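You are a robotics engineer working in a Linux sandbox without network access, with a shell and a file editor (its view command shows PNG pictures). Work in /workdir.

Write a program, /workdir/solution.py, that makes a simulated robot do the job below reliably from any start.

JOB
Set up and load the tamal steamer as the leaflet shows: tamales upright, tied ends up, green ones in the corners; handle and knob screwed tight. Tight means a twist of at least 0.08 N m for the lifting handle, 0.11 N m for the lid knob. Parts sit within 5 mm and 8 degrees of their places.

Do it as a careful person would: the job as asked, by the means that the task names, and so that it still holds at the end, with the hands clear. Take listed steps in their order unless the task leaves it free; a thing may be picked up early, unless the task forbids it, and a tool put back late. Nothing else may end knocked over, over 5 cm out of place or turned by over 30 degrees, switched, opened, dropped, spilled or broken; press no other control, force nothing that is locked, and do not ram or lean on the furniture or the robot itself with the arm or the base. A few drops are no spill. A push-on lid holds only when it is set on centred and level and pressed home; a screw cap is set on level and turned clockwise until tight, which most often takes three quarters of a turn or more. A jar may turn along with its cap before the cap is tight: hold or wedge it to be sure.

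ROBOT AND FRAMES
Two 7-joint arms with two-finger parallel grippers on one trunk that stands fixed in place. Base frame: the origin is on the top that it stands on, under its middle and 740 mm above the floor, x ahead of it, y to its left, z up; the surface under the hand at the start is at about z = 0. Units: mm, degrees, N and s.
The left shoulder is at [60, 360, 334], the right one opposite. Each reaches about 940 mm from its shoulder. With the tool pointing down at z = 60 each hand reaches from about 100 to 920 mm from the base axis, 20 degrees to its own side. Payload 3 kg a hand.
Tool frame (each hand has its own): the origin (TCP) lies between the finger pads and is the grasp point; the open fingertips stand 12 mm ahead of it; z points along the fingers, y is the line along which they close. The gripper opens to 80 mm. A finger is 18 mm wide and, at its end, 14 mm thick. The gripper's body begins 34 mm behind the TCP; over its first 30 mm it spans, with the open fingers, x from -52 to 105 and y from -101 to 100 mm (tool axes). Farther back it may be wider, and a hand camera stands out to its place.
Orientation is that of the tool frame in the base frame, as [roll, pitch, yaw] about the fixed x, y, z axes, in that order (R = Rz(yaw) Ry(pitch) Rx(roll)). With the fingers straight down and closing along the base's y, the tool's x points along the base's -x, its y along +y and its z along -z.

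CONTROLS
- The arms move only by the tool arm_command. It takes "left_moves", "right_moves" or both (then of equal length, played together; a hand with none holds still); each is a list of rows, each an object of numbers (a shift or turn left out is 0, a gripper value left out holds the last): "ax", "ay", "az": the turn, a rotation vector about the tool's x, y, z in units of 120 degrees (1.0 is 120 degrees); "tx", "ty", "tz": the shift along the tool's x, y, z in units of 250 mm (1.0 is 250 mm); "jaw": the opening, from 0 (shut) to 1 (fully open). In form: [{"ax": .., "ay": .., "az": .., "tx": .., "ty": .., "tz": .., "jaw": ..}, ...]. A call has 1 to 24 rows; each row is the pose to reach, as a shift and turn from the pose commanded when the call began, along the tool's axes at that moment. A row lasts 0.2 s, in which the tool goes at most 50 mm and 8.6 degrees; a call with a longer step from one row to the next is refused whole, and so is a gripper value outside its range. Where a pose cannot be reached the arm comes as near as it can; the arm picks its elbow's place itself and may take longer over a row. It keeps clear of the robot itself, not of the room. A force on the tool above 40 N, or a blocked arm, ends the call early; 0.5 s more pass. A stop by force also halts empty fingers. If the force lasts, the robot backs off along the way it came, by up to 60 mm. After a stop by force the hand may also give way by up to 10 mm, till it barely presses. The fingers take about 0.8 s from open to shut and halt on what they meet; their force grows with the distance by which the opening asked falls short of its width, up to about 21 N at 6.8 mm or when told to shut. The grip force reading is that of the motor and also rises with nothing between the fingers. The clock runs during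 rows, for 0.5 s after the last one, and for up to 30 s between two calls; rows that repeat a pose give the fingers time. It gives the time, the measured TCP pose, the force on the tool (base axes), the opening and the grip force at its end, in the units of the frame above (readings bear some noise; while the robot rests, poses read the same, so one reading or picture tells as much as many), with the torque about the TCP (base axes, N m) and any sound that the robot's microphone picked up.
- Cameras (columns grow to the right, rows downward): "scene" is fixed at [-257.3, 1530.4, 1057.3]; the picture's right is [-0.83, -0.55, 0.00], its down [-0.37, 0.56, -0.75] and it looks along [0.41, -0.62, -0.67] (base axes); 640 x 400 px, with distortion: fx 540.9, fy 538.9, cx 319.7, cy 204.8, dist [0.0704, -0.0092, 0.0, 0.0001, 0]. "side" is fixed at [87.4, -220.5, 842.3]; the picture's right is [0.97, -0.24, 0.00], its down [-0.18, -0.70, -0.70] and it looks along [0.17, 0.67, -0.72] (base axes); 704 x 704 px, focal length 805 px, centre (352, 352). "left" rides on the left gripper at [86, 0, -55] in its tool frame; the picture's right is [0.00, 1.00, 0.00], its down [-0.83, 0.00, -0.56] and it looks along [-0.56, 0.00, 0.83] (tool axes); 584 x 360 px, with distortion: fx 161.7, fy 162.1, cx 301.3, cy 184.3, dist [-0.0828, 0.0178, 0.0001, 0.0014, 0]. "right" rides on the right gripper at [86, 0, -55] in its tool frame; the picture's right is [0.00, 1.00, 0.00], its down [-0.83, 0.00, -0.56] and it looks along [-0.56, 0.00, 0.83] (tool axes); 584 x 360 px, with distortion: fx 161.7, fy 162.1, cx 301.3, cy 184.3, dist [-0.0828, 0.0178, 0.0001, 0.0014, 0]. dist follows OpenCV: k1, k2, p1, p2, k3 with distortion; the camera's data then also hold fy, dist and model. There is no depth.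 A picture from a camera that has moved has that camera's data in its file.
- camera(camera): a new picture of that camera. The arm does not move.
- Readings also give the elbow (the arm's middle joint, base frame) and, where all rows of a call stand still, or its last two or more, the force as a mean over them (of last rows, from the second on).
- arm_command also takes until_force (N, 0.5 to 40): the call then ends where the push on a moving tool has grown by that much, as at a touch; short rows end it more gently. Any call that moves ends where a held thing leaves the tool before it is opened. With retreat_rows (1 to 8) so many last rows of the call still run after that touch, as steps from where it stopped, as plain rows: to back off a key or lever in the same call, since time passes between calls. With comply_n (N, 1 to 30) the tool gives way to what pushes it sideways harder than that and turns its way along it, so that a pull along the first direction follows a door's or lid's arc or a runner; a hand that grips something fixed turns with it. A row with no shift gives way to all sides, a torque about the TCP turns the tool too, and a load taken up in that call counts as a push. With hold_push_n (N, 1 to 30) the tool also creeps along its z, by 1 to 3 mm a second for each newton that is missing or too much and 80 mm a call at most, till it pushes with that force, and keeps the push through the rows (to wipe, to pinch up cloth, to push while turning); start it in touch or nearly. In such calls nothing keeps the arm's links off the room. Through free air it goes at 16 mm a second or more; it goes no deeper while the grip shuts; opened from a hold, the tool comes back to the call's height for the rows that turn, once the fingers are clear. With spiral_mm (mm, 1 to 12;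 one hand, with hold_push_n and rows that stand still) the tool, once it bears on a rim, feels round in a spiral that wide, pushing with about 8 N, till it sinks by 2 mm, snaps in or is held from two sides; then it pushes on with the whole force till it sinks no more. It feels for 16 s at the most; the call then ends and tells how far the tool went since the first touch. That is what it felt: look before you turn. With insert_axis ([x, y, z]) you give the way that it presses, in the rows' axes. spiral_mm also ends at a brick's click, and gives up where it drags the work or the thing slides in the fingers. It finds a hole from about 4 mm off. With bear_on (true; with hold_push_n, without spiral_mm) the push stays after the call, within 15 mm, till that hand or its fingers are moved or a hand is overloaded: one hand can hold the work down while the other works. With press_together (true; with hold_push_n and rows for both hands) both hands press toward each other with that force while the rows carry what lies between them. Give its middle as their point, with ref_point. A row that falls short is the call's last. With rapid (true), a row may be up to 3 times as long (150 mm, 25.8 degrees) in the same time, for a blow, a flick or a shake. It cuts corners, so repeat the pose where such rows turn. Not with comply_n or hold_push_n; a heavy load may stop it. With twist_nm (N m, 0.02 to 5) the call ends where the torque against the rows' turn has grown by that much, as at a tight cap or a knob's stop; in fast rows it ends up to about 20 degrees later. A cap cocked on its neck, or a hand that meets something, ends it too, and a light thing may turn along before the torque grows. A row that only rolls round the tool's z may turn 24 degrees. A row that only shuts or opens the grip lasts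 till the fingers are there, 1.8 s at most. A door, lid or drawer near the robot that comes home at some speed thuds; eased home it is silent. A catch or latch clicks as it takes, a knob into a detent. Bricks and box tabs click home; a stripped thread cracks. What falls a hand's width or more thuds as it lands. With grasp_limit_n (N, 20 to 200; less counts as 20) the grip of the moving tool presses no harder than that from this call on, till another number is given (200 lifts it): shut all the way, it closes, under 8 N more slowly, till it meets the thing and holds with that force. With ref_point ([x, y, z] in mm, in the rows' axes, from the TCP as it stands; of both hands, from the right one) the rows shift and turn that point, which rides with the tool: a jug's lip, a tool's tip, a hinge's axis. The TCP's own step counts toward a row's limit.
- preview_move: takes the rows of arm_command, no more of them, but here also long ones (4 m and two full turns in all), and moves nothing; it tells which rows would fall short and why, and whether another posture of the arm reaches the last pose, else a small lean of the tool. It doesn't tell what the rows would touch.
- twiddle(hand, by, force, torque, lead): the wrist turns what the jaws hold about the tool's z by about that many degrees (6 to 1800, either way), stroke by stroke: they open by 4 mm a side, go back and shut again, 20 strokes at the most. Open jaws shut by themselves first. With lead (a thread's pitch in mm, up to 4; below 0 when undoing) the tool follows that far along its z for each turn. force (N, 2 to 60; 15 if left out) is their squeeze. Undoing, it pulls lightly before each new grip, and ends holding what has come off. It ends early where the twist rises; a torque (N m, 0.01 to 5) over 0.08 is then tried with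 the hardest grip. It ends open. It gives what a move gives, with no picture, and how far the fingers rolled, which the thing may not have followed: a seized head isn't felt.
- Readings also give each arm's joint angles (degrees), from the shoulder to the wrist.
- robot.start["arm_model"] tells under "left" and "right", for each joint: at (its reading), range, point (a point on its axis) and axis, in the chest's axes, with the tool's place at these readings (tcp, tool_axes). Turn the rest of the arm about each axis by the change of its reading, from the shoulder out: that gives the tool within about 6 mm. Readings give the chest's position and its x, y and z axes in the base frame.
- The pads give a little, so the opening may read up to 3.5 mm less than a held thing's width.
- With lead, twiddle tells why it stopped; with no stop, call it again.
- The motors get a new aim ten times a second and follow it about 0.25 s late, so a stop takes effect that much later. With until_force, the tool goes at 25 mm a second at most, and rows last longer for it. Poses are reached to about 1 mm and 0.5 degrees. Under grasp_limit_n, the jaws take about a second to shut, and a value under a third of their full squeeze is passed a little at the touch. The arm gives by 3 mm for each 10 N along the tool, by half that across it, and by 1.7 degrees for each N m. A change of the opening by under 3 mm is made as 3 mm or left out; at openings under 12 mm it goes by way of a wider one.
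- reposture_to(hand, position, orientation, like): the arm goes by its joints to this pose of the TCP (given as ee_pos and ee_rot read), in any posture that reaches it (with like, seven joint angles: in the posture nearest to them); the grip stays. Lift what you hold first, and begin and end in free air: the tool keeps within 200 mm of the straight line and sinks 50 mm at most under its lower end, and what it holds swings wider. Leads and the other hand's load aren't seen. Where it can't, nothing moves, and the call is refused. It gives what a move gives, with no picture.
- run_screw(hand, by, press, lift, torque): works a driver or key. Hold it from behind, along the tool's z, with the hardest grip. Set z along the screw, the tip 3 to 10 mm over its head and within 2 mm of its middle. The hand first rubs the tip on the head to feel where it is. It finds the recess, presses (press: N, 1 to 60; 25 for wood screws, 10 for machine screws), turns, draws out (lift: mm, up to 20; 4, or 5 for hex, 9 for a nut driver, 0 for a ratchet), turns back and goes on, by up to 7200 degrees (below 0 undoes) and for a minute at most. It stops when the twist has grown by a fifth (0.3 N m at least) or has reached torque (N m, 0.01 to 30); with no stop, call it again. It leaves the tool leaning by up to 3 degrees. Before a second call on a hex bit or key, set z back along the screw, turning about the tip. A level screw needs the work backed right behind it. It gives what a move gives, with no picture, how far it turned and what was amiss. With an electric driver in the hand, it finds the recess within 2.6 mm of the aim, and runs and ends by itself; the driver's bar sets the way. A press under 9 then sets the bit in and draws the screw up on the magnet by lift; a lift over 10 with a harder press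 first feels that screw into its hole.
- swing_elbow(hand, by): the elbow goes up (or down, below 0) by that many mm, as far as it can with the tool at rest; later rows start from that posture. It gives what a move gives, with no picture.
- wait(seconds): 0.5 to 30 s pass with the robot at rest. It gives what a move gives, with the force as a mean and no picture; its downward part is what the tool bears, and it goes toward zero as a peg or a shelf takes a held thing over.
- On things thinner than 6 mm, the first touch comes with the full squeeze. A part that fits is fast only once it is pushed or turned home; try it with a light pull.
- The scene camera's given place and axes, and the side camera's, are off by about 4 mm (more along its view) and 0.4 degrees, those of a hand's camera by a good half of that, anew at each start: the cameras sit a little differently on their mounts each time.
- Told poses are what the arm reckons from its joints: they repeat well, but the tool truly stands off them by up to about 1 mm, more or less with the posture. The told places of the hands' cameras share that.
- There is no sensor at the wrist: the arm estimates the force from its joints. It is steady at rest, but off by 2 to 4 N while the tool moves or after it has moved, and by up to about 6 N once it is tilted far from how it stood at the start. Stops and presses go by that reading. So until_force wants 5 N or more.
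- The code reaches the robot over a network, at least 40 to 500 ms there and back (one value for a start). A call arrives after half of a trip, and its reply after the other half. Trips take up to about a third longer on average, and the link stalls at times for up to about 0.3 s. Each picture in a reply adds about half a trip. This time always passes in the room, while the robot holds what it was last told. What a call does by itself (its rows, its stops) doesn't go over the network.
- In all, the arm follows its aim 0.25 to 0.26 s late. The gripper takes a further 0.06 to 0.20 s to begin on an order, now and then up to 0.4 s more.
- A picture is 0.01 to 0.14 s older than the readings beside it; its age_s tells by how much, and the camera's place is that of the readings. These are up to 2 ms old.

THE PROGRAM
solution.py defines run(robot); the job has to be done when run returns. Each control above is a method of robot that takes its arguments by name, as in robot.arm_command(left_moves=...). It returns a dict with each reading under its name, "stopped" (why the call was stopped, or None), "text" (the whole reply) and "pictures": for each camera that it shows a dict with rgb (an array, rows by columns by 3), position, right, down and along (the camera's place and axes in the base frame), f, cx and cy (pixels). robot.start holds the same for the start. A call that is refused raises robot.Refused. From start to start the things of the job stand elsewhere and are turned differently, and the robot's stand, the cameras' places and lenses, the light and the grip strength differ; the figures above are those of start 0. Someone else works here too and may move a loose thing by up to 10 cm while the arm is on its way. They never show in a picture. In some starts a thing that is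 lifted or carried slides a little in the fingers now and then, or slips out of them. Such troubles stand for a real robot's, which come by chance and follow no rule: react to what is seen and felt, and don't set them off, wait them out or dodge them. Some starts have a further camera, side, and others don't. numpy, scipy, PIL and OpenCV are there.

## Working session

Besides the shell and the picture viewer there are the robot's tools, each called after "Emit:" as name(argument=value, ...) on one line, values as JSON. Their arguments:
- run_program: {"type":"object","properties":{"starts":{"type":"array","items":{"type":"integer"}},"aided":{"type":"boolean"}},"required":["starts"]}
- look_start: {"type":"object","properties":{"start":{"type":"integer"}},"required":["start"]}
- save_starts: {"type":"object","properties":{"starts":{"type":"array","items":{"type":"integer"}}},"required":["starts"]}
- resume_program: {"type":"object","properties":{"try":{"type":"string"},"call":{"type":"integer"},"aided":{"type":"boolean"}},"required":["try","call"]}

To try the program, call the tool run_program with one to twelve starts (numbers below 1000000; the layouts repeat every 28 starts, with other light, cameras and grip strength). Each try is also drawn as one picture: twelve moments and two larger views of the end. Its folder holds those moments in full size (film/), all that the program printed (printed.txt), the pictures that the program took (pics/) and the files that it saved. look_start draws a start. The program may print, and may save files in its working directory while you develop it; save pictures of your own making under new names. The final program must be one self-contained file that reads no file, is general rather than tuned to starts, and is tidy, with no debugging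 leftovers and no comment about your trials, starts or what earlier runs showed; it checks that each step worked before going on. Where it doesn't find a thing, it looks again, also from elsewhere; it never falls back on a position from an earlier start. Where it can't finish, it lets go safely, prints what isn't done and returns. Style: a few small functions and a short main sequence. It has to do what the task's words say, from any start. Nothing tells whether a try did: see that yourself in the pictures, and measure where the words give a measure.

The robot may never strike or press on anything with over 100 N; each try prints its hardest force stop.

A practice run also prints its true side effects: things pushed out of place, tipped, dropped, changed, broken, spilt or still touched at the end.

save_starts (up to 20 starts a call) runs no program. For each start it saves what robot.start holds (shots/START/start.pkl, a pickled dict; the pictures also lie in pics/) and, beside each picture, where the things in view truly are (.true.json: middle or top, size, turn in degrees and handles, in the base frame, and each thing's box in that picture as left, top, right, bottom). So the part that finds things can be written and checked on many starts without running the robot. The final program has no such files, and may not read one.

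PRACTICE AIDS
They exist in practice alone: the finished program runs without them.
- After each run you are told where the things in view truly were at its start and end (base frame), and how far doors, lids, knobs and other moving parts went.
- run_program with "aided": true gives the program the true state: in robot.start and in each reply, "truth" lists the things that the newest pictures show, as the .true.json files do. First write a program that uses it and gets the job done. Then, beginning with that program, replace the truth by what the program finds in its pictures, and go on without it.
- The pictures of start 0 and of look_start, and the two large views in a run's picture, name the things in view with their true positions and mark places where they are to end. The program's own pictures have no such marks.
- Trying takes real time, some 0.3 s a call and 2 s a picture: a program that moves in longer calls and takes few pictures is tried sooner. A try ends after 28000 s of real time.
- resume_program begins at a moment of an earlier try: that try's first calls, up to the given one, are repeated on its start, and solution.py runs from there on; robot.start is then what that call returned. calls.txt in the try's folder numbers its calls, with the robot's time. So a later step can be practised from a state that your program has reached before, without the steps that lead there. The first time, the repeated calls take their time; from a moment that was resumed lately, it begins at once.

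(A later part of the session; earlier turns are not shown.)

```bash
cd /workdir && sed -n 1,345p src/job.py
```

```text
# Finding, fetching and fitting

VANTAGES = [((330, 800, 400), -90), ((480, 260, 360), 0), ((290, 680, 340), 0), ((330, 280, 380), 0), ((430, 560, 400), 0),
            ((420, 880, 400), 0)]
CORNERS = [(190, 700), (200, 920), (450, 930), (560, 680), (330, 300)]
WAYS = [(0, 30), (0, 35), (0, 40), (0, 45), (0, 25), (0, 10), (0, 0), (180, 0), (180, 15), (180, 30), (180, 45)]
AROUND = sorted(product((0, -2, 2, -4, 4, -6, 6), (0, -1.5, 1.5)), key=lambda shift: np.hypot(shift[0] / 2, shift[1]))


def relief(site, others=()):
    """The heights of what is known to stand on the table, a little widened, on a grid of millimetres."""
    things = [(ROOM, np.zeros(3)), (POT_ROOM, site.pot), (LEAFLET, site.leaflet), (STAND, site.stand), (LID_SOLIDS, site.lid),
              (SOCKET, site.socket), *[([divider(silver).body], pose) for (silver, _), pose in site.dividers.items()], *others]
    solids = [placed(solid, pose) for model, pose in things if pose is not None for solid in model]
    heights = np.zeros((1800, 1800), np.float32)
    for solid in sorted(solids, key=lambda solid: solid[:, 2].max()):
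        cv2.fillConvexPoly(heights, cv2.convexHull(np.int32(solid[:, :2].round()) + 500), float(solid[:, 2].max()))
    return cv2.dilate(heights, np.ones((7, 7)))


def buried(heights, points):
    x, y = np.clip(np.int32(points[:, :2]) + 500, 0, 1799).T
    return points[:, 2] < heights[y, x]


def has_room(heights, pos, attitude, opening, fold=320):
    """Whether the hand can stand there, within reach, clear of the arm itself and of what is on the table."""
    axes, finger = tool_axes(*attitude), FINGER_CORE + [0, opening / 2, 0]
    if not fold < np.linalg.norm(pos - 213 * axes[:, 2] - SHOULDER) < 770 or abs(attitude[0] - bearing(pos) + 45) > 150:
        return False
    return not any(buried(heights, pos + part @ axes.T).any() for part in (finger, finger * [1, -1, 1], HAND))


def seek(arm, finder, level, first):
    for camera, yaw in VANTAGES[first:] + VANTAGES[:first]:
        pose = finder(arm.look_down(camera, yaw), at(camera, level), 330)
        if pose is not None:
            return pose
    raise Trouble("it is nowhere to be seen")


def close_in(arm, finder, pose, hover, jaw=80, above=210):
    """Looks from the hovering pose, or from beside it, until the thing stays where it was last seen."""
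    asides = [(0, 0, 0), (0, -25, 15), (-20, 20, 35)]
    for _ in range(6):
        pos, *attitude = hover(pose)
        arm.travel(pos + asides[0], *attitude, jaw=jaw, above=above)
        found = finder(arm.look(), pose, 110)
        note("close", found)
        if found is None:
            asides.pop(0)
        elif apart(found, pose) < 5:
            return found
        else:
            pose = found
        if not asides:
            break
    raise Trouble("it was lost from sight")


def take(arm, pos, width, yaw, lean=0.0, room=20):
    arm.jaws(width + room)
    arm.travel(pos + 22 * UP, yaw, lean)
    arm.reach_round(pos)
    if not max(0.45 * width, width - 3.5) < arm.jaws(0) < width + 3.5:
        raise Trouble("the grip missed")
    arm.hold()
    arm.strength = arm.read("grip_force")


def seat(arm, pos, yaw, clear, slack, shifts=((0, 0),), lean=0.0, step=3):
    """Lowers what is held from `clear` above pos; where it catches, it tries again a little aside."""
    for along, across in shifts:
        aim = pos + along * heading(yaw) + across * heading(yaw + 90)
        arm.travel(aim + clear * UP, yaw, lean)
        arm.lower(aim, step, force=6)
        if arm.goal[2] < pos[2] + slack:
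            return
        arm.rise(pos[2] + clear)
    raise Trouble("it does not go into its place")


def inspect(arm, site):
    """Looks down on the pot, each try from another side, and notes where it stands now."""
    view = arm.look_down(at(site.pot, 270 if site.lid is None else 330) + 15 * heading(90 + 100 * site.tries), 90)
    pot = find_pot(view, site.pot, 110) if site.lid is None else None
    note("pot", pot)
    site.pot = site.pot if pot is None else pot
    return view


def twist_felt(arm, **options):
    """The mean torque about the tool while it turns clockwise by small steps."""
    readings = []
    for _ in range(6):
        arm.send([{"az": 2 / 120}, {"az": 4 / 120}], **options)
        readings.append(arm.read("torque")[2])
    return np.mean(readings)


def stroke(arm, centre, yaw, width, feel):
    """Grips, turns clockwise under a light press and lets go. With feel, it gives the torque that stopped the turn."""
    arm.travel(centre, yaw, jaw=width + 10, above=centre[2])
    if abs(arm.jaws(0) - width) > 3.5:
        raise Trouble("the grip missed")
    stopped = arm.send([{"az": 15 * k / 120} for k in range(1, 16)], hold_push_n=12, twist_nm=0.25 if feel else 0.4)
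    torque = twist_felt(arm, hold_push_n=12) if feel and stopped else 0.0
    arm.send([{"tz": -3.5 / 250}])
    arm.release()
    torque -= twist_felt(arm) if feel and stopped else 0.0
    arm.adopt(yaw - 140)
    note("stroke", stopped, torque, arm.goal, arm.yaw)
    arm.move(centre, yaw, 0, 0)
    return torque


def thread_on(arm, stud, width):
    """Feels the stud's top with the rim of what is held, lowers the bore over it and gives the first turn."""
    yaw = bearing(stud) + 90
    arm.travel(stud + 5.5 * heading(yaw + 90) + 14 * UP, yaw)
    arm.lower(at(arm.goal, stud[2]), step=2, force=6)
    top = at(stud, arm.goal[2])
    arm.rise(top[2] + 6)
    seat(arm, top - 11 * UP, yaw, 17, 7.8, AROUND, step=2)
    stroke(arm, arm.goal, yaw, width, False)


def recover(arm):
    """Puts what is still held back where it was taken from, lets go and rises."""
    if arm.taken_at:
        pos, yaw, lean, *_ = arm.taken_at
        arm.travel(pos + 60 * UP, yaw, lean, above=235)
        try:
            seat(arm, pos + UP, yaw, 30, 10, AROUND[:5], lean)
        except Trouble:
            arm.lower(pos)
    arm.release()
    arm.rise(235)


# Things that fell

def vacant(site, stray, poses):
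    """Which of these poses lie neither on the leaflet, nor where a divider is known to stand, nor in a pot too narrow."""
    upright = abs(np.cos(np.radians(poses[:, 5]))) < 0.35
    taken = [upright & (np.linalg.norm(poses[:, :3] - pose[:3], axis=1) < 25) for pose in site.dividers.values()]
    taken.append((poses[:, 0] > site.leaflet[0] - 15 + 0.6 * poses[:, 2]) & (poses[:, 1] > site.leaflet[1]))
    taken.append((apart(poses.T, site.pot) < 70) & (poses[:, 2] < 85) & (stray is STRAY_LID))
    return ~np.any(taken, 0)


def look_round(arm, site, stray, near):
    """Takes pictures from all round a place. Gives how well the thing shows in them, and its pose."""
    heights, views, yaws = relief(site), [], (0, -90) if near[0] < 470 and near[1] < 850 else (-90, -150)
    for offset in [*circle(110, 270, 7), 240 * UP]:
        cameras = [(at(near, 0) + offset + 35 * heading(yaw), yaw) for yaw in yaws]
        usable = [(camera, yaw) for camera, yaw in cameras if has_room(heights, overhead(camera, yaw)[0], (yaw, OVERHEAD), 80)]
        with suppress(Trouble):
            views += [arm.look_down(camera, yaw, above=170) for camera, yaw in usable[:1]]
    pose, score = find_stray(views, stray, near, site.pot, partial(vacant, site, stray)) if views else (near, 0)
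    note("stray", pose, score, len(views))
    return score / stray.enough, pose


def locate(arm, site, stray, places):
    """Searches one place after another until the thing shows well, or else settles for a fair likeness."""
    sightings = []
    for near in places:
        score, pose = look_round(arm, site, stray, near)
        if score > 0.6 and apart(pose, near) > 60:
            score, pose = look_round(arm, site, stray, pose)
        if score > 1:
            return pose
        sightings += [(score, pose)] * int(score > 0.75)
    if not sightings:
        raise Trouble("it is nowhere to be seen")
    return max(sightings, key=lambda sighting: sighting[0])[1]


def ways_to_pick(heights, stray, pose):
    """Poses and openings in which the fingers close about squarely on a thing that lies anyhow, the plainest first."""
    attitudes = np.array(list(product(bearing(pose) + np.arange(-189, 100, 6), (-20, -10, 0, 15, 30, 45), range(-45, 46, 9))))
    axes, body, options = tool_axes(*attitudes.T), placed(stray.body, pose), []
    for point, across, width, slack in stray.grips:
        way = turn("ZYX", pose[3:])[:, across] @ axes
        askew = abs(np.degrees(np.arccos(np.minimum(abs(way[:, 1]), 1))) - 90 * stray.turned)
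        costs = 60 * askew / slack + slack + abs(attitudes[:, 1:]).sum(1) / 2 + abs(point[0]) / 3 + 200 * stray.turned * way[:, 2]
        for k, depth, room in product(np.flatnonzero(askew < slack), (0, 7, 11), (22, 12)):
            pos = placed(np.array(point), pose) - (depth - width / 2 * abs(way[k, 2]) * (not stray.turned)) * axes[k, :, 2]
            options.append((costs[k] + 2 * depth - room, k, pos, width + room))
    for _, k, pos, opening in sorted(options, key=lambda option: option[0]):
        x, y, z = abs(((body - pos) @ axes[k] - [0, 0, 14]).clip(None, [500, 500, 0])).T
        touched = (x < 12) & (y > opening / 2 - 2) & (z > 0) | (x < 120) & (y < 105) & (z > 40)
        if not touched.any() and all(has_room(heights, pos - back * axes[k, :, 2], attitudes[k], opening) for back in (0, 20, 45)):
            yield pos, attitudes[k], opening


def way_to_drag(heights, stray, pose):
    """Where the shut fingertips press on it, and the least obstructed shift after which it can be picked up."""
    body = placed(stray.body, pose)
    shifts = [length * heading(pose[3] + angle) for length in (50, 85) for angle in range(0, 360, 30)]
    shifts.sort(key=lambda shift: sum(buried(heights, body + share * shift + 8 * UP).mean() for share in (0.3, 0.6, 1)))
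    attitudes = product(wrap(pose[3] + np.arange(0, 360, 15), bearing(pose) - 45), (0, 15, 30, 45), (0, 15, -15, 30, -30))
    points = [placed(np.array(point), pose) + 13 * UP for point, *_ in sorted(stray.grips, key=lambda grip: np.linalg.norm(grip[0]))]
    presses = [(pos, attitude) for attitude in sorted(attitudes, key=lambda way: np.hypot(*way[1:])) for pos in points
               if has_room(heights, pos, attitude, 0)]
    for shift in sorted(shifts[:8], key=lambda shift: not any(ways_to_pick(heights, stray, pose + np.r_[shift, 0, 0, 0]))):
        for pos, attitude in presses:
            if all(has_room(heights, pos + share * shift, attitude, 0) for share in (1, 0.6, 0.3)):
                return pos, attitude, shift
    raise Trouble("the hand has no room where it lies")


def drag(arm, pos, attitude, shift):
    arm.travel(pos + 28 * UP, *attitude, jaw=0)
    arm.lower(pos - 15 * UP, step=3, force=6)
    rows = [arm.row(arm.pos + share * shift, arm.rot) for share in np.linspace(-0.1, 1, 24).clip(0)]
    arm.send(rows, hold_push_n=10, insert_axis=(-arm.rot[2]).tolist())
    arm.send([arm.row(arm.pos + 8 * UP, arm.rot)])
    arm.adopt()
    arm.rise(150)


def way_to_lay(heights, stray, spot, held, axis, yaw):
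    """The pose of the tool, at about that yaw, in which the held points stand upright on the spot, or else lie flat on it."""
    def unrest(attitude):
        up = tool_axes(*attitude)[2]
        slant = np.degrees(np.arccos(axis @ up))
        return round(slant - 100 if slant < stray.topple else abs(slant - 80) if stray.turned else np.ptp(held @ up))

    attitudes = product(wrap(yaw + np.array([0, 30, -30]), -110, 180), range(-51, 46, 3), [0] if stray.turned else range(-30, 31, 10))
    for attitude in sorted(attitudes, key=unrest):
        points = held @ tool_axes(*attitude).T
        pos = at(spot - points.mean(0), 2 - points[:, 2].min())
        if has_room(heights, pos + 4 * UP, attitude, 80):
            return pos, attitude
    raise Trouble("there is no room to lay it down")


def lay_aside(arm, heights, stray, pose, spot, pos, attitude, opening):
    """Picks a thing up that way and puts it on the spot."""
    axes, yaw = tool_axes(*attitude), -25 if stray.turned else attitude[0] - pose[3]
    place, posture = way_to_lay(heights, stray, spot, (placed(stray.body, pose) - pos) @ axes, turn("ZYX", pose[3:])[:, 2] @ axes, yaw)
    note("lay", place, np.array(posture))
    arm.travel(pos - 45 * axes[:, 2], *attitude, jaw=opening)
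    arm.lower(pos + 2 * axes[:, 2], step=3, force=6)
    if arm.jaws(0, limit=30) > 1:
        arm.taken_at = (place, *posture)
        arm.move(at(arm.goal, pos[2] + 60), step=6)
        arm.travel(place + 30 * UP, *posture, above=290)
        arm.lower(place - 10 * UP, step=3, force=6)
    arm.release(22)
    arm.move(arm.goal - 30 * arm.rot[:, 2])
    arm.rise(150)


def bare_spot(arm, site):
    if site.spot is None:
        choose_spot(site, seek(arm, partial(loose_tamales, colour=green, site=site), BOARD, 1))
    return site.spot + [55, 0, 0]


def retrieve(arm, site, stray, ready):
    """Brings a thing that fell to the bare spot, as often as it takes for it to be ready. Gives its pose."""
    spot = bare_spot(arm, site)
    places = [place for place in (arm.let_go, (site.pot + site.stand) / 2, site.stand, site.pot, spot, *CORNERS) if place is not None]
    for _ in range(7):
        pose = locate(arm, site, stray, places)
        if placed(stray.body, pose)[:, 2].min() < 6 and ready(pose, apart(pose, spot) < 80):
            return pose
        others = [(thing.solids, other) for thing in (LID, KNOB) for other in find_all(arm.view, thing, at(pose, 0), 220)]
        heights = relief(site, [(solids, other) for solids, other in others if apart(other, pose) > 25 + 40 * (stray is STRAY_LID)])
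        way = next(ways_to_pick(heights, stray, pose), None)
        note("pick", *(way or ()))
        if way is None:
            drag(arm, *way_to_drag(heights, stray, pose))
        else:
            lay_aside(arm, heights, stray, pose, spot, *way)
        places.insert(0, arm.goal if way is None or apart(arm.goal, spot) > 150 else spot)
    raise Trouble("it could not be picked up")


def find_upright(arm, site, finder, stray, vantage):
    """Where a turned part stands. After a failed try it may have fallen, and is then first stood up."""
    if site.tries in (1, 2, 4):
        return at(retrieve(arm, site, stray, lambda pose, on_spot: tilt(pose) < (25 if on_spot else stray.topple)), 0)
    return seek(arm, finder, 0, vantage)


def park(helper):
    helper.travel(np.array([420.0, -360.0, 380.0]), above=380)


def hand_over(arm, site, silver):
    """The right hand takes a fallen divider by its long edges and holds it upright, for the left to take by its top."""
    pose = retrieve(arm, site, divider(silver), lambda pose, on_spot: on_spot and pose[2] < 8 and abs(wrap(pose[3] - 85, 0, 180)) > 21)
    yaw = wrap(pose[3] + 180 * (silver != (abs(wrap(pose[5])) < 90)), 85)
    helper, meeting = site.helper, np.array([500.0, 100.0, 270.0])
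    arm.travel(at(site.pot, 390), above=390)
    try:
        helper.travel(at(pose, 30) - 40 * heading(yaw), yaw, jaw=74, above=270)
        helper.lower(at(helper.goal, 8), step=2, force=6)
        if abs(helper.jaws(0, limit=30) - 53) > 3:
            raise Trouble("the grip missed")
        helper.hold()
        helper.travel(meeting, above=270)
        helper.move(bank=90)
        arm.move(meeting + [76, 10, 120])
        take(arm, meeting + [76, 10, 32.5], 2.6, 0, room=12)
        helper.release(14)
        helper.move(meeting - [0, 80, 0])
    finally:
        if helper.taken_at:
            arm.jaws(30)
            arm.travel(at(site.pot, 390), above=390)
        recover(helper)
        park(helper)


# Rack, handle and dividers

def calibrate(arm, site):
    """Measures the table's colour and the camera's true place on the hand, with the rack's holes as a pattern."""
    rack = close_in(arm, rack_pose, seek(arm, rack_pose, RACK_TOP, 0), lambda pose: (at(pose, 105), -90))
    views = []
    for pose in [(at(rack, 105), -90), (at(rack, 105), 90), (at(rack, 105), 0), overhead(at(rack, 215), 0)]:
        arm.travel(*pose, above=105)
        views.append(arm.look())
    sightings = [find_rack(view, rack, 30) for view in views]
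    mount, miss = solve_mount(views, sightings) if all(sightings) else (None, np.inf)
    note("mount", mount, miss)
    if miss > 0.25:
        raise Trouble("the pictures of the rack do not agree")
    arm.mount, arm.table = mount, table_colour(views[-1])
    site.pot = seek(arm, find_pot, 0, 2)
    site.leaflet = find_leaflet(arm.look_down(at(site.pot, 330) - [0, 120, 0], 90), site.pot[:3] + [220, -150, 0], 160)
    note("leaflet", site.leaflet)
    site.stand = close_in(arm, find_stand, seek(arm, find_stand, 0, 0), lambda pose: overhead(at(pose, 250), 0))
    site.dividers = {key: upright(divider_slot(site, *key)) for key in product((True, False), (-1, 1))}


def place_rack(arm, site):
    rack = close_in(arm, rack_pose, seek(arm, rack_pose, RACK_TOP, 0), lambda pose: (at(pose, 100), 0), 40)
    take(arm, at(rack, 55), 5.2, 0)
    site.bare = rack
```

```bash
cd /workdir && sed -n 346,700p src/job.py; cat src/dev.py; cat exp/base.py exp/e17.py; cat build.py
```

```text
    seat(arm, at(site.pot, 66), 0, 100, 12, AROUND, step=5)
    arm.release(16)


def rack_seated(view, site):
    site.rack = rack_pose(view, at(site.pot, RACK_SEAT), 12)
    note("rack", site.rack)
    return site.rack is not None and apart(site.rack, site.pot) < 14


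def start_handle(arm, site):
    handle = find_upright(arm, site, find_handle, STRAY_HANDLE, 0)
    handle = close_in(arm, find_handle, handle, lambda pose: (at(pose, 115), bearing(pose) + 20), 50)
    site.socket = handle if site.socket is None else site.socket
    take(arm, at(handle, 68), 23.3, arm.yaw)
    thread_on(arm, at(site.rack, 120), 23.3)


def handle_started(view, site):
    """The handle's head hides the rack's hub and is much darker than the rack round it."""
    if not rack_seated(view, site):
        return False
    head, rack = (np.median(view.values(view.g, at(site.rack, z) + circle(radius, 0))) for radius, z in [(7, 118), (35, RACK_SEAT)])
    note("head", head / rack)
    return head < 0.45 * rack


def tighten_handle(arm, site):
    """The handle is tight when it drags the rack round although that is pressed onto the pot's floor."""
    centre, yaw = at(site.rack, 112), bearing(site.rack) + 90
    arm.travel(centre, yaw, jaw=40)
    for _ in range(8):
        stroke(arm, centre, yaw, 23.3, False)
        rack = rack_pose(arm.look(), site.rack, 12)
        note("rack", rack)
        if rack is not None:
            site.rack, turned = rack, abs(wrap(rack[3] - site.rack[3], 0, 180))
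            if turned > 25:
                site.tight.add("handle")
                return


def centre_rack(arm, site):
    if apart(site.rack, site.pot) > 1.5:
        take(arm, at(site.rack, 112), 23.3, wrap(np.degrees(np.arctan2(*(site.pot - site.rack)[1::-1])) + 90, bearing(site.pot), 180))
        arm.move(at(site.pot, 113), step=2)
        arm.release()


def rack_centred(view, site):
    return handle_started(view, site) and apart(site.rack, site.pot) < 2.5


def take_divider(arm, site, silver, side):
    """Takes it by its top edge, from the stand or from where it fell. Gives how far from its middle it is held."""
    site.dividers.pop((silver, side), None)
    slot = divider_slot(site, silver, side)
    edge = find_top_edge(arm.look_down(at(slot, 218), slot[3]), slot, silver)
    note("plate", edge)
    if edge is None:
        hand_over(arm, site, silver)
        arm.taken_at = (at(slot, 66) + 36 * heading(slot[3]), slot[3], 0)
        return 36
    gap = {station: apart(edge[:3] + station * heading(edge[3]), site.pot) for station in (36, 58, -58)}
    station = 36 if gap[36] > 140 else max(gap, key=gap.get)
    take(arm, at(edge, 66) + station * heading(edge[3]), 2.6, edge[3], room=10)
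    return station


def place_divider(arm, site, silver, side):
    station, place = take_divider(arm, site, silver, side), divider_place(site, silver, side)
    seat(arm, at(place, 84.5) + abs(station) * heading(place[3]), place[3] - 180 * (station < 0), 88, 12, AROUND, step=4)
    arm.release(7)
    site.dividers[silver, side] = upright(place)


def upright(edge):
    return np.r_[edge - [0, 0, 27, 0], 0, 90]


def divider_slot(site, silver, side):
    return np.r_[placed(np.array([0, 17 * side - 68 * silver, 60.0]), site.stand), site.stand[3]]


def divider_place(site, silver, side):
    yaw = site.pot[3] + 90 * silver
    return np.r_[at(site.pot, 78.4) + side * 23.5 * heading(yaw + 90), yaw]


def divider_seated(view, site, silver, side):
    """Both ends of its top edge show as a bright or red line against the pot's wall, where they belong."""
    feature, shares = view.g if silver else view.r - view.g, []
    for end in [(-70, -50), (50, 70)]:
        strip = view.values(feature, placed(box(end, (-6, 6), (0, 0), 1.01).reshape(13, -1, 3), divider_place(site, silver, side)))
        shares.append(np.mean(strip[4:9].max(0) - np.maximum(strip[0], strip[-1]) > 0.04))
    note("ridge", np.array(shares))
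    return min(shares) > 0.6


# Tamales

def tuft(pose):
    """The grasp point at the tied end, high enough for the fingertips to clear what the tamal lies on."""
    point = placed(np.array([41.0, 0, 0]), pose)
    return at(point, max(point[2] + 2, 17 + BOARD * (point[2] > 22)))


def way_to_grip(heights, pose):
    """The tool's yaw and lean for a tamal's tuft: an upright one as it was put down, a lying one best from beyond."""
    ways = [(flip + angle, 30) for angle in (0, 90, 45, -45) for flip in (0, 180)] if stands(pose) else WAYS
    ways = [(wrap(pose[3] + angle, bearing(pose) - 45), lean) for angle, lean in ways]
    return next((way for way in ways if has_room(heights, tuft(pose), way, 38)), None)


def way_to_nudge(site, pose, others):
    """How one fingertip swings an end of a lying tamal toward the free board: the tool's start and stop, yaw and lean."""
    options, before, after = [], relief(site, [(TAMAL_ROOM, pose), *others]), relief(site, others)
    for end in (1, -1):
        side = np.sign((pose[:3] + 42 * end * heading(pose[3]) - site.row[:3]) @ heading(pose[3] + 90))
        swung = pose[3] - 38 * end * side
        result = np.r_[pose[:3] + 20 * end * (heading(swung) - heading(pose[3])), swung, 0, 0]
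        yaws = bearing(pose) - 45 + np.arange(-140, 141, 4)
        for fold, gap, lean, yaw, finger in product((320, 304), (45, 35, 29), (30, 38, 45, 15, 0), yaws, (47, -47)):
            start, stop = (placed(np.array([along * end, across * side, 12]), pose[:4]) - finger * heading(yaw + 90)
                           for along, across in [(42, gap), (28, -18)])
            if has_room(before, start, (yaw, lean), 80, fold) and has_room(after, stop, (yaw, lean), 80, fold):
                options.append((way_to_grip(after, result) is None, -end, start, stop, yaw, lean))
                break
    if not options:
        raise Trouble("the hand has no room at the tamal")
    return min(options)[2:]


def nudge(arm, start, stop, yaw, lean):
    arm.travel(start + 40 * UP, yaw, lean, jaw=80, above=150)
    arm.lower(start)
    arm.move(stop, step=5, until_force=10)
    arm.move(arm.goal + 0.1 * (start - stop))
    arm.rise(150)


def pinch(arm, pose, yaw, lean, colour):
    """Takes a tamal by its tuft. A banana leaf bears only about half of the grip's force, so its width is felt out."""
    arm.travel(tuft(pose) + 25 * UP, yaw, lean, jaw=38, above=140)
    arm.reach_round(tuft(pose), slack=8)
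    squeeze, width = max(2.3, 72 / arm.strength), 20 if colour is green else 16
    for _ in range(3):
        opening, width = width - squeeze, arm.jaws(width - squeeze, limit=20)
        note("pinch", opening, width, arm.read("grip_force"))
        if opening + 0.6 * squeeze < width < 25:
            return arm.hold()
        arm.jaws(28)
    raise Trouble("the grip missed")


def stand_up(arm, site, pose, colour):
    """Stands the tamal in the fingers on the bare spot. After an awkward grip it is only laid where the first one lay."""
    arm.move(at(arm.goal, 118), step=15)
    if arm.lean < 25 or abs(wrap(arm.yaw - pose[3])) > 90:
        arm.move(at(site.lane, 118), wrap(arm.yaw - pose[3] + site.lane[3], -100))
        arm.lower(at(tuft(site.lane), 33), step=8)
    else:
        arm.move(at(site.spot, 118), -90)
        arm.move(lean=-30)
        arm.move(lean=max(plumb_lean(arm.look(), colour), -56))
        note("plumb", arm.lean)
        arm.move(at(site.spot, 100))
        arm.lower(at(site.spot, 88), step=2, force=6)
    arm.release(20)
    arm.rise(140)


def loose_tamales(view, near, half, colour, site):
    return [pose for pose in find_tamales(view, near, half, colour) if apart(pose, site.pot) > 110] or None


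def choose_spot(site, row):
    """A bare spot beyond the end of the row of tamales, where the hand keeps clear of the leaflet."""
    site.row, site.lane = np.median(row, 0), min(row, key=lambda pose: pose[1])
    site.spot = np.array([max(site.row[0] + 115, 525), site.lane[1] - 75, 0])
    if site.leaflet is not None:
        site.spot[1] = min(site.spot[1], site.leaflet[1] - 165)


def survey(arm, pose, colour):
    """A tamal's exact pose from two pictures, and the other tamales around it."""
    def hover(pose):
        return np.array([np.clip(pose[0] + 40, 300, max(500, pose[0] + 20)), pose[1], 140]), 0, 30

    pose, first = close_in(arm, partial(find_tamal, colour=colour), pose, hover, above=140), arm.view
    arm.move(arm.goal - [0, 70, 0])
    pose = refine_tamal([first, arm.look()], pose)
    note("survey", pose)
    others = [other for kind in (green, corn) for other in find_tamales(first, pose, 120, kind)]
    return pose, [(TAMAL_ROOM, other) for other in others if apart(other, pose) > 25]


def take_upright_tamal(arm, site, colour):
    """Ends with a tamal of that colour hanging in the fingers; a lying one is first stood up."""
    pose = None
    for _ in range(8):
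        if pose is None:
            found = seek(arm, partial(loose_tamales, colour=colour, site=site), BOARD, 1)
            if site.spot is None:
                choose_spot(site, found)
            pose = min(found, key=lambda pose: (not stands(pose), apart(pose, site.spot)))
        pose, others = survey(arm, pose, colour)
        way = way_to_grip(relief(site, others), pose)
        note("way", way, len(others))
        if way is None:
            nudge(arm, *way_to_nudge(site, pose, others))
            continue
        pinch(arm, pose, *way, colour)
        if stands(pose):
            return
        stand_up(arm, site, pose, colour)
        pose = arm.goal - [40, 0, 0]
    raise Trouble("no tamal could be stood up")


def load_tamal(arm, site, colour, cell, axis):
    take_upright_tamal(arm, site, colour)
    place = placed(np.array([*cell, RACK_SEAT + 91.5]), site.pot)
    yaw = wrap(site.pot[3] + axis, bearing(place), 180)
    arm.move(at(arm.goal, 150), step=15)
    arm.move(at(site.pot, 150) + (at(arm.goal, 0) - at(site.pot, 0)) * min(1, 190 / apart(arm.goal, site.pot)))
    arm.travel(at(place, 228), yaw, 30, above=228)
    seat(arm, place, yaw, 112, 20, AROUND[:9], 30, step=5)
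    arm.release(10)


def tamal_loaded(view, site, colour, cell, axis):
    top = placed(circle(6, RACK_SEAT + 96) + [*cell, 0], site.pot)
    note("tuft", view.values(colour(view), top).mean())
    return view.values(colour(view), top).mean() > 0.5


# Lid and knob

def place_lid(arm, site):
    site.lid = None
    lid = close_in(arm, find_lid, find_upright(arm, site, find_lid, STRAY_LID, 0), lambda pose: (at(pose, 125), 0), 60)
    take(arm, at(lid, 71.5), 5.2, 0)
    seat(arm, at(site.pot, 160), 0, 50, 4, AROUND)
    arm.release(16)
    site.lid = at(site.pot, LID_SEAT)


def lid_seated(view, site):
    site.lid = find_lid(view, at(site.pot, LID_SEAT), 30)
    note("lid", site.lid)
    return site.lid is not None and apart(site.lid, site.pot) < 4


def take_knob(arm, site, knob):
    """Takes it from above where there is room for that, and else with the wrist tipped away from the arm."""
    heights, ways = relief(site), [(bearing(knob) + angle, lean) for lean in (0, 25) for angle in (20, -10, 50, -40, 80, -70, -100)]
    way = next((way for way in ways if has_room(heights, at(knob, 24), way, 70)), ways[7])
    knob = close_in(arm, find_knob, knob, lambda pose: (at(pose, 80), *way), 70)
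    take(arm, at(knob, 24), 32.5, *way)


def start_knob(arm, site):
    take_knob(arm, site, find_upright(arm, site, find_knob, STRAY_KNOB, 2))
    if arm.lean > 10:
        seat(arm, at(site.bare, 24), bearing(site.bare) + 20, 25, 3, lean=arm.lean)
        arm.release(16)
        take_knob(arm, site, at(site.bare, 0))
    thread_on(arm, at(site.lid, 182), 32.5)


def knob_started(view, site):
    site.knob = next(iter(find_all(view, FITTED_KNOB, at(site.pot, LID_SEAT + 59), 20)), None)
    note("knob", site.knob)
    return site.knob is not None and apart(site.knob, site.pot) < 5


def tighten_knob(arm, site):
    centre, yaw = at(site.knob, 173.5), bearing(site.knob) + 90
    arm.travel(centre, yaw, jaw=50)
    if any(stroke(arm, centre, yaw, 32.5, True) > 0.16 for _ in range(8)):
        site.tight.add("knob")


# The sequence

def step(name, act, check, **details):
    return name, partial(act, **details), partial(check, **details)


STEPS = [step("finding the pot", calibrate, lambda view, site: True),
         step("the rack", place_rack, rack_seated),
         step("the lifting handle", start_handle, handle_started),
         step("tightening the handle", tighten_handle, lambda view, site: handle_started(view, site) and "handle" in site.tight),
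         step("centring the rack", centre_rack, rack_centred),
         *[step(f"a {name} divider", place_divider, divider_seated, silver=name == "silver", side=side)
           for name in ("silver", "red") for side in (-1, 1)],
         *[step("a green tamal", load_tamal, tamal_loaded, colour=green, cell=(x, y), axis=0) for y in (45.5, -45.5) for x in (-45.5, 45.5)],
         *[step("a corn tamal", load_tamal, tamal_loaded, colour=corn, cell=48 * heading(axis)[:2], axis=axis) for axis in (180, 90, -90, 0)],
         step("the lid", place_lid, lid_seated),
         step("the knob", start_knob, knob_started),
         step("tightening the knob", tighten_knob, lambda view, site: knob_started(view, site) and "knob" in site.tight)]


def attempt(arm, site, name, act, check):
    """Does a step and looks whether it worked, up to six times."""
    for site.tries in range(6):
        try:
            try:
                act(arm, site)
            except Trouble as trouble:
                print(f"Trouble with {name}: {trouble}.")
                recover(arm)
            if site.dividers is not None and check(inspect(arm, site), site):
                return True
        except Trouble as trouble:
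            print(f"Trouble after {name}: {trouble}.")
    return False


def run(robot):
    arm = Arm(robot, "left")
    site = SimpleNamespace(helper=Arm(robot, "right"), pot=None, leaflet=None, socket=None, stand=None, spot=None, lid=None,
                           dividers=None, tight=set())
    park(site.helper)
    for number, details in enumerate(STEPS):
        if not attempt(arm, site, *details):
            print("Not done:", ", ".join(name for name, *_ in STEPS[number:]))
            return
    print("The steamer is set up and loaded.")


# ---- development hook ----
import pickle, traceback
_LOG = []
_T = open("trace.txt", "w")
_ARM = []


def note(*items):
    def f(x):
        if isinstance(x, (np.ndarray, float, np.floating)):
            return str(np.round(x, 2).tolist())
        return str(x)[:110]
    print("   #", *map(f, items), file=_T, flush=True)


_look, _send, _attempt, _run = Arm.look, Arm.send, attempt, run


def _dev_look(self):
    r = self.robot.camera(camera=self.side)
    c = r["pictures"][self.side]
    ok, jpg = cv2.imencode(".png", np.asarray(c["rgb"]))
    _LOG.append(dict(tag=traceback.extract_stack()[-2].name, step=_ARM[-1] if _ARM else "", pic={k: v for k, v in c.items() if k != "rgb"}, png=jpg, truth=r.get("truth"),
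                     pos=self.read("ee_pos"), rot=self.read("ee_rot"), width=self.read("gripper_width"), mount=self.mount, table=self.table))
    print("   look", len(_LOG) - 1, file=_T, flush=True)
    self.view = View(c, self.measured(), self.read("gripper_width"), self.mount, self.table)
    return self.view


def _dev_send(self, rows, **options):
    try:
        return _send(self, rows, **options)
    finally:
        r = self.reply
        extra = [l[:110] for l in r["text"].split("\n") if l.strip() and not l.startswith(("left", "right", "chest", "clock", "stops so far"))]
        names = "<".join([f.name for f in traceback.extract_stack()[-2:-7:-1] if f.name not in ("move", "attempt", "run", "rise")][:2])
        j = lambda v: ",".join(map(str, v))
        print(f"{r['clock']:.0f} {self.side[0]} {names} n{len(rows)}", j(self.read("ee_pos")), f"y{wrap(self.read('ee_rot')[2]+180):.0f} l{-self.read('ee_rot')[1]:.0f}", "F", j(self.read("force")), "T", self.read("torque")[2],
              "w", self.read("gripper_width"), self.read("grip_force"), "q", j([round(q) for q in self.read("joint angles")]), *extra, file=_T, flush=True)


def attempt(arm, site, name, act, check):
    _ARM.append(name)
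    print("==", name, {k: getattr(v, "__name__", v) for k, v in act.keywords.items()}, file=_T, flush=True)
    return _attempt(arm, site, name, act, check)


_print = print


def print(*a, **k):
    _print(*a, **k)
    if "file" not in k:
        _print("!!", *a, file=_T, flush=True)
        pickle.dump(_LOG, open("log.pkl", "wb"))


def run(robot):
    try:
        _run(robot)
    finally:
        pickle.dump(_LOG, open("log.pkl", "wb"))


Arm.look, Arm.send = _dev_look, _dev_send
def new_site(robot):
    site = SimpleNamespace(helper=Arm(robot, "right"), pot=None, leaflet=None, socket=None, stand=None, spot=None, lid=None, dividers=None, tight=set())
    park(site.helper); return site
def drop_once(rng, rise=0.4, hi=0.9):
    plain, f, early = Arm.send, rng.uniform(0, hi), rng.uniform() < rise
    def send(self, rows, **o):
        if self.taken_at and len(rows) > 2 and (early or self.goal[2] > 200):
            Arm.send = plain
            k = len(rows) - 2 if early else int(f * len(rows))
            rows[k]["jaw"] = min(1, (self.read("gripper_width") + 12) / 80)
            plain(self, rows[:k + 2], **o); self.adopt(); self.taken_at = None; self.let_go = self.goal
            raise Trouble("let go on purpose")
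        return plain(self, rows, **o)
    Arm.send = send
def seed(robot):
    return np.random.default_rng(int(abs(robot.start["pictures"]["scene"]["position"][0]) * 100))
def _run(robot):
    arm = Arm(robot, "left"); site = new_site(robot); rng = seed(robot)
    for k in (0, 1, 2, 3, 4, 5, 6, 7, 8, -3, -2, -1):
        if k in (2, -3, -2): drop_once(rng, 0.35, {2: 0.5, -3: 0.8, -2: 0.5}[k])
        if not attempt(arm, site, *STEPS[k]): print("FAILED", k); break
import sys,re
parts=[open(f'/workdir/src/{n}.py').read().strip('\n') for n in ('arm','see','job')]
text='\n\n\n'.join(parts)+'\n'
if sys.argv[1:2]==['final']:
    text=''.join(l for l in text.splitlines(True) if not l.strip().startswith('note('))
else:
    text+=open('/workdir/src/dev.py').read()+'\n'+'\n'.join(sys.argv[1:])+'\n'
open('/workdir/solution.py','w').write(text)
compile(text,'solution.py','exec');print(len(text.splitlines()),'lines')
```

```bash
cd /workdir && cat ev.sh tv.sh sm.sh lg.py; ls runs | tail -8; ./ev.sh 058 9 | head -70
```

```text
#!/bin/bash
# ev.sh RUN : recovery events
for d in /workdir/runs/$(printf %03d $1)_start${2:-*}; do echo "--- $(basename $d)"; grep -E '^!! [TNF]|# (stray|pick|lay)|leant|passed its limit' $d/trace.txt | sed 's/\.[0-9]*\([],]\)/\1/g' | cut -c1-${W:-130}; done
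#!/bin/bash
# tv.sh RUN_START from to  : compact trace view
f=$(ls -d /workdir/runs/$(printf %03d ${1%_*})_start${1#*_})/trace.txt
sed -n "/${2:-==}/,/${3:-ZZZ}/p" $f | grep -v "twist_felt" | sed 's/the commanded pose.*//; s/(left hand)//; s/the force on the tool changed by as much as was asked/touch/' | if [ -z "$Q" ]; then sed 's/ q [-0-9,]*//' | grep -v "travel<"; else cat; fi | cut -c1-190
#!/bin/bash
# sm.sh RUN : troubles with context
for d in /workdir/runs/$(printf %03d $1)_start*; do echo "--- $(basename $d)"; grep -B${2:-1} '^!! [TN][ro]' $d/trace.txt | grep -v "^--" | sed 's/the commanded pose.*//; s/(left hand)//; s/the force on the tool changed by as much as was asked/touch/' | cut -c1-190; grep "passed its limit" $d/trace.txt | cut -c1-110; done
import pickle,glob,numpy as np,cv2,sys
exec(open('/workdir/src/arm.py').read());exec(open('/workdir/src/see.py').read())
note=print
exec(open('/workdir/src/job.py').read())
from mont import mont
np.set_printoptions(suppress=True,precision=2,linewidth=200)
def log(run,s=None):
    d=glob.glob(f'/workdir/runs/{int(run):03d}_start{"*" if s is None else s}')[0];return pickle.load(open(d+'/log.pkl','rb'))
def V(e):
    p=dict(e['pic']);p['rgb']=cv2.imdecode(e['png'],1)
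    return View(p,(np.array(e['pos'],float),turn('xyz',e['rot'])),e['width'],e['mount'],e['table'])
def img(v,scale=1.5): return cv2.resize(np.ascontiguousarray(v.picture['rgb'][:,:,::-1]),None,fx=scale,fy=scale,interpolation=cv2.INTER_CUBIC)
def tr(e,n): return sorted([t for t in e['truth'] if n in t['name']],key=lambda t:t['centre'][1])
def rect(v,c,half,pitch):
    ch=[v.plan(np.float32(np.asarray(v.picture['rgb'])[:,:,k]),np.array(c,float),half,pitch)[0] for k in (2,1,0)]
    return np.uint8(np.clip(np.dstack(ch),0,255))
def draw(v,solids,pose,scale=3,pad=25,crop=True):
    im=img(v,scale);p,n=outline(v,solids,pose);px=v.project(placed(p,pose))
    for q in px[::2]: cv2.circle(im,tuple(np.int32(np.round((q+.5)*scale-.5))),1,(0,255,255),-1)
    if crop and len(px):
        lo=np.maximum(px.min(0)-pad,0)*scale;hi=(px.max(0)+pad)*scale
        im=im[int(lo[1]):int(hi[1]),int(lo[0]):int(hi[0])]
    return im
if __name__=='__main__':
    run,s=sys.argv[1].split('_');L=log(run,s);ks=[int(k) for k in sys.argv[2:]]
    mont([img(V(L[k]),1.5 if len(ks)<3 else 1) for k in ks],'v/a.png',1 if len(ks)<3 else 2)
057_start4
057_start6
057_start7
057_start8
057_start9
058_start12
058_start5
058_start9
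--- 005_start9./ev.sh: line 3: printf: 058: invalid octal number
grep: /workdir/runs/005_start9/trace.txt: No such file or directory
```

```bash
cd /workdir && ./ev.sh 58 9 | head -70; ./ev.sh 58 12 | head -70; df -h /workdir | tail -1; du -sh runs
```

```text
--- 058_start9
!! Trouble with the lifting handle: let go on purpose.
   # stray [103, 785, 13, -69, 8, 445] 1.17 8
   # stray [102, 785, 14, -57, 1, 444] 1.24 8
   # pick [102, 785, 14] [33, -20, 0] 45.3
   # lay [555, 106, 21] [-25, -15, 0]
!! Trouble with the lifting handle: it slipped out of the fingers.
   # stray [179, 821, 14, -40, 56, 277] 1.04 8
   # stray [180, 821, 13, -39, 35, 276] 1.13 8
   # pick [180, 825, 23] [42, 15, -18] 45.3
   # lay [605, 81, 33] [-25, 9, 0]
   # stray [605, 85, 12, 79, -35, 83] 1.16 8
   # pick [606, 83, 19] [-11, 15, 9] 45.3
   # lay [605, 82, 26] [-25, 12, 0]
   # stray [600, 77, 11, -102, 42, 276] 1.28 8
   # pick [600, 77, 11] [-18, 15, 0] 45.3
   # lay [604, 84, 21] [-25, 9, 0]
   # stray [603, 84, 12, 66, 44, 79] 1.28 8
   # pick [605, 82, 19] [-11, 15, 9] 45.3
   # lay [605, 82, 28] [-25, 12, 0]
   # stray [605, 86, 10, 76, 41, 444] 1.17 8
   # pick [578, 90, 14] [-191, -20, 0] 33
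   # lay [580, 94, 21] [-25, -15, 0]
   # stray [554, 104, 11, 66, 42, 278] 1.15 8
   # pick [546, 108, 18] [-216, 45, -9] 45.3
   # lay [573, 97, 74] [-25, -39, 0]
   # stray [574, 95, 63, -73, -1, 0] 2.12 8
!! Trouble with the lid: let go on purpose.
   # stray [423, 782, 12, 61, 8, -1] 2.03 8
   # pick [426, 791, 82] [-103, 0, 0] 27.2
   # lay [580, 94, 74] [-25, 9, 0]
   # stray [581, 94, 1, -5, -0, -0] 2.38 8
!! Trouble with the lid: it slipped out of the fingers.
!! Trouble with the knob: let go on purpose.
   # stray [234, 759, 18, -66, 28, 65] 0.66 6
   # stray [234, 759, 17, -45, -22, 68] 0.66 8
   # pick [244, 766, 18] [33, -20, 0] 43.4
   # lay [574, 93, 13] [-175, 45, 0]
   # stray [567, 90, 25, -84, -5, -31] 0.58 8
   # pick [567, 90, 25] [-180, -20, 9] 54.5
   # lay [580, 94, 23] [-25, 12, 0]
   # stray [600, 88, 16, 62, 23, 96] 0.73 8
   # pick [589, 92, 23] [-23, 30, 18] 43.4
   # lay [575, 96, 23] [-25, 15, 0]
   # stray [580, 92, 18, 59, 37, 59] 0.68 8
   # pick [580, 92, 18] [-192, -20, 0] 54.5
   # lay [580, 94, 23] [-175, 45, 0]
   # stray [581, 95, 24, 6, 31, -2] 0.59 8
   # pick [581, 95, 24] [-167, -20, 0] 54.5
   # lay [580, 94, 23] [-25, 12, 0]
   # stray [595, 154, 22, -60, -13, -14] 0.6 8
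   # stray [597, 153, 25, -48, 17, -30] 0.58 8
   # pick [597, 153, 25] [0, 15, -9] 54.5
   # lay [580, 94, 23] [-25, -18, 0]
   # stray [559, 83, 19, -19, 39, 57] 0.51 8
   # pick [559, 83, 19] [-85, 45, 0] 54.5
   # lay [579, 94, 23] [-25, -21, 0]
!! Trouble with the knob: it could not be picked up.
   # stray [564, 90, 17, -23, -3, 92] 0.67 8
   # pick [564, 90, 17] [-115, 45, 0] 54.5
   # lay [581, 94, 24] [-25, -33, 0]
   # stray [571, 97, 23, 28, 5, -30] 0.58 8
   # pick [571, 97, 23] [-72, -20, 0] 54.5
   # lay [580, 94, 23] [-25, 12, 0]
   # stray [599, 79, 16, 69, -41, 98] 0.73 8
   # pick [584, 83, 18] [-192, -20, -9] 43.4
   # lay [586, 91, 16] [-25, -3, 0]
!! Trouble with the knob: it slipped out of the fingers.
!! Trouble with the knob: the arm fell short of a pose.
   # stray [765, 211, 13, -28, -37, 291] 0.18 8
--- 058_start12
!! Trouble with the lifting handle: let go on purpose.
   # stray [199, 733, 15, 63, 17, 222] 0.91 8
   # stray [197, 733, 12, 88, 5, -89] 1.03 8
   # pick [224, 732, 18] [168, 30, -9] 33
   # lay [579, 75, 22] [-25, 21, 0]
!! Trouble with the lifting handle: it slipped out of the fingers.
   # stray [197, 731, 13, 90, 0, -86] 0.99 8
   # pick [223, 731, 18] [168, 30, -9] 33
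   # lay [579, 74, 22] [-25, 24, 0]
!! Trouble with the lifting handle: it slipped out of the fingers.
!! Trouble with the lifting handle: the grip missed.
   # stray [196, 730, 13, -91, 11, 90] 0.98 8
   # pick [220, 727, 22] [168, 30, -18] 33
   # lay [581, 74, 25] [-25, 21, 0]
!! Trouble with the lifting handle: it slipped out of the fingers.
!! Trouble with the lifting handle: it was lost from sight.
!! FAILED 2
/dev/vda        252G  3.5G   78G   5% /
1.8G	runs
```

```bash
cd /workdir && ./tv.sh 58_12 "pick .223" "FAILED" | grep -v look | head -14; ./tv.sh 58_9 "pick .102" "slipped" | grep -v look | head -14
```

```text
   # pick [223.38, 731.61, 18.06] [168.77, 30.0, -9.0] 33
   # lay [579.92, 74.85, 22.31] [-25.0, 24.0, 0.0]
248 l lower<lay_aside n16 223.9,732.2,18.4 y169 l30 F -0.5,-0.5,2.1 T -0.06 w 32.7 0.1 stopped in row 16 : touch; 
249 l lower<lay_aside n1 223.6,732.0,18.4 y169 l30 F 0.6,-0.5,1.7 T -0.04 w 32.7 0.1 stopped in row 1 : touch; 
251 l jaws<lay_aside n1 223.0,734.8,22.0 y169 l30 F 1.4,5.5,10.0 T 0.18 w 12.9 29.0
252 l lay_aside<retrieve n10 223.7,731.9,35.6 y169 l30 F 0.1,0.1,-0.2 T -0.09 w 0.0 0.0 stopped in row 4 : the held thing left the tool; 
!! Trouble with the lifting handle: it slipped out of the fingers.
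254 l jaws<release n1 223.5,731.9,35.4 y169 l30 F -0.2,0.2,-0.1 T -0.07 w 10.1 0.0
256 l recover n5 223.5,731.3,235.9 y169 l30 F 0.9,0.5,0.1 T -0.08 w 10.1 0.0
   # pot [362.62, 571.69, 0.0, 0.02]
   # rack [361.78, 572.25, 24.4, 84.69]
   # head 1.399999976158142
   # close None
   # close [275.97, 780.75, 0.0, 0.0]
   # pick [102.79, 785.36, 14.15] [33.26, -20.0, 0.0] 45.3
   # lay [555.89, 106.24, 21.25] [-25.0, -15.0, 0.0]
179 l lower<lay_aside n16 102.2,785.0,14.7 y33 l-20 F -0.7,-1.9,2.6 T 0.38 w 44.8 0.0 stopped in row 16 : touch; 
180 l lower<lay_aside n1 102.1,785.5,14.7 y33 l-20 F 0.1,-1.5,2.0 T 0.23 w 44.8 0.0 stopped in row 1 : touch; 
181 l jaws<lay_aside n1 102.1,785.5,14.7 y33 l-20 F 0.0,-1.1,1.5 T 0.23 w 23.0 28.3
183 l lay_aside<retrieve n10 102.3,785.4,73.8 y33 l-20 F 0.3,-0.8,-0.4 T -0.02 w 23.0 28.0
!! Trouble with the lifting handle: it slipped out of the fingers.
```

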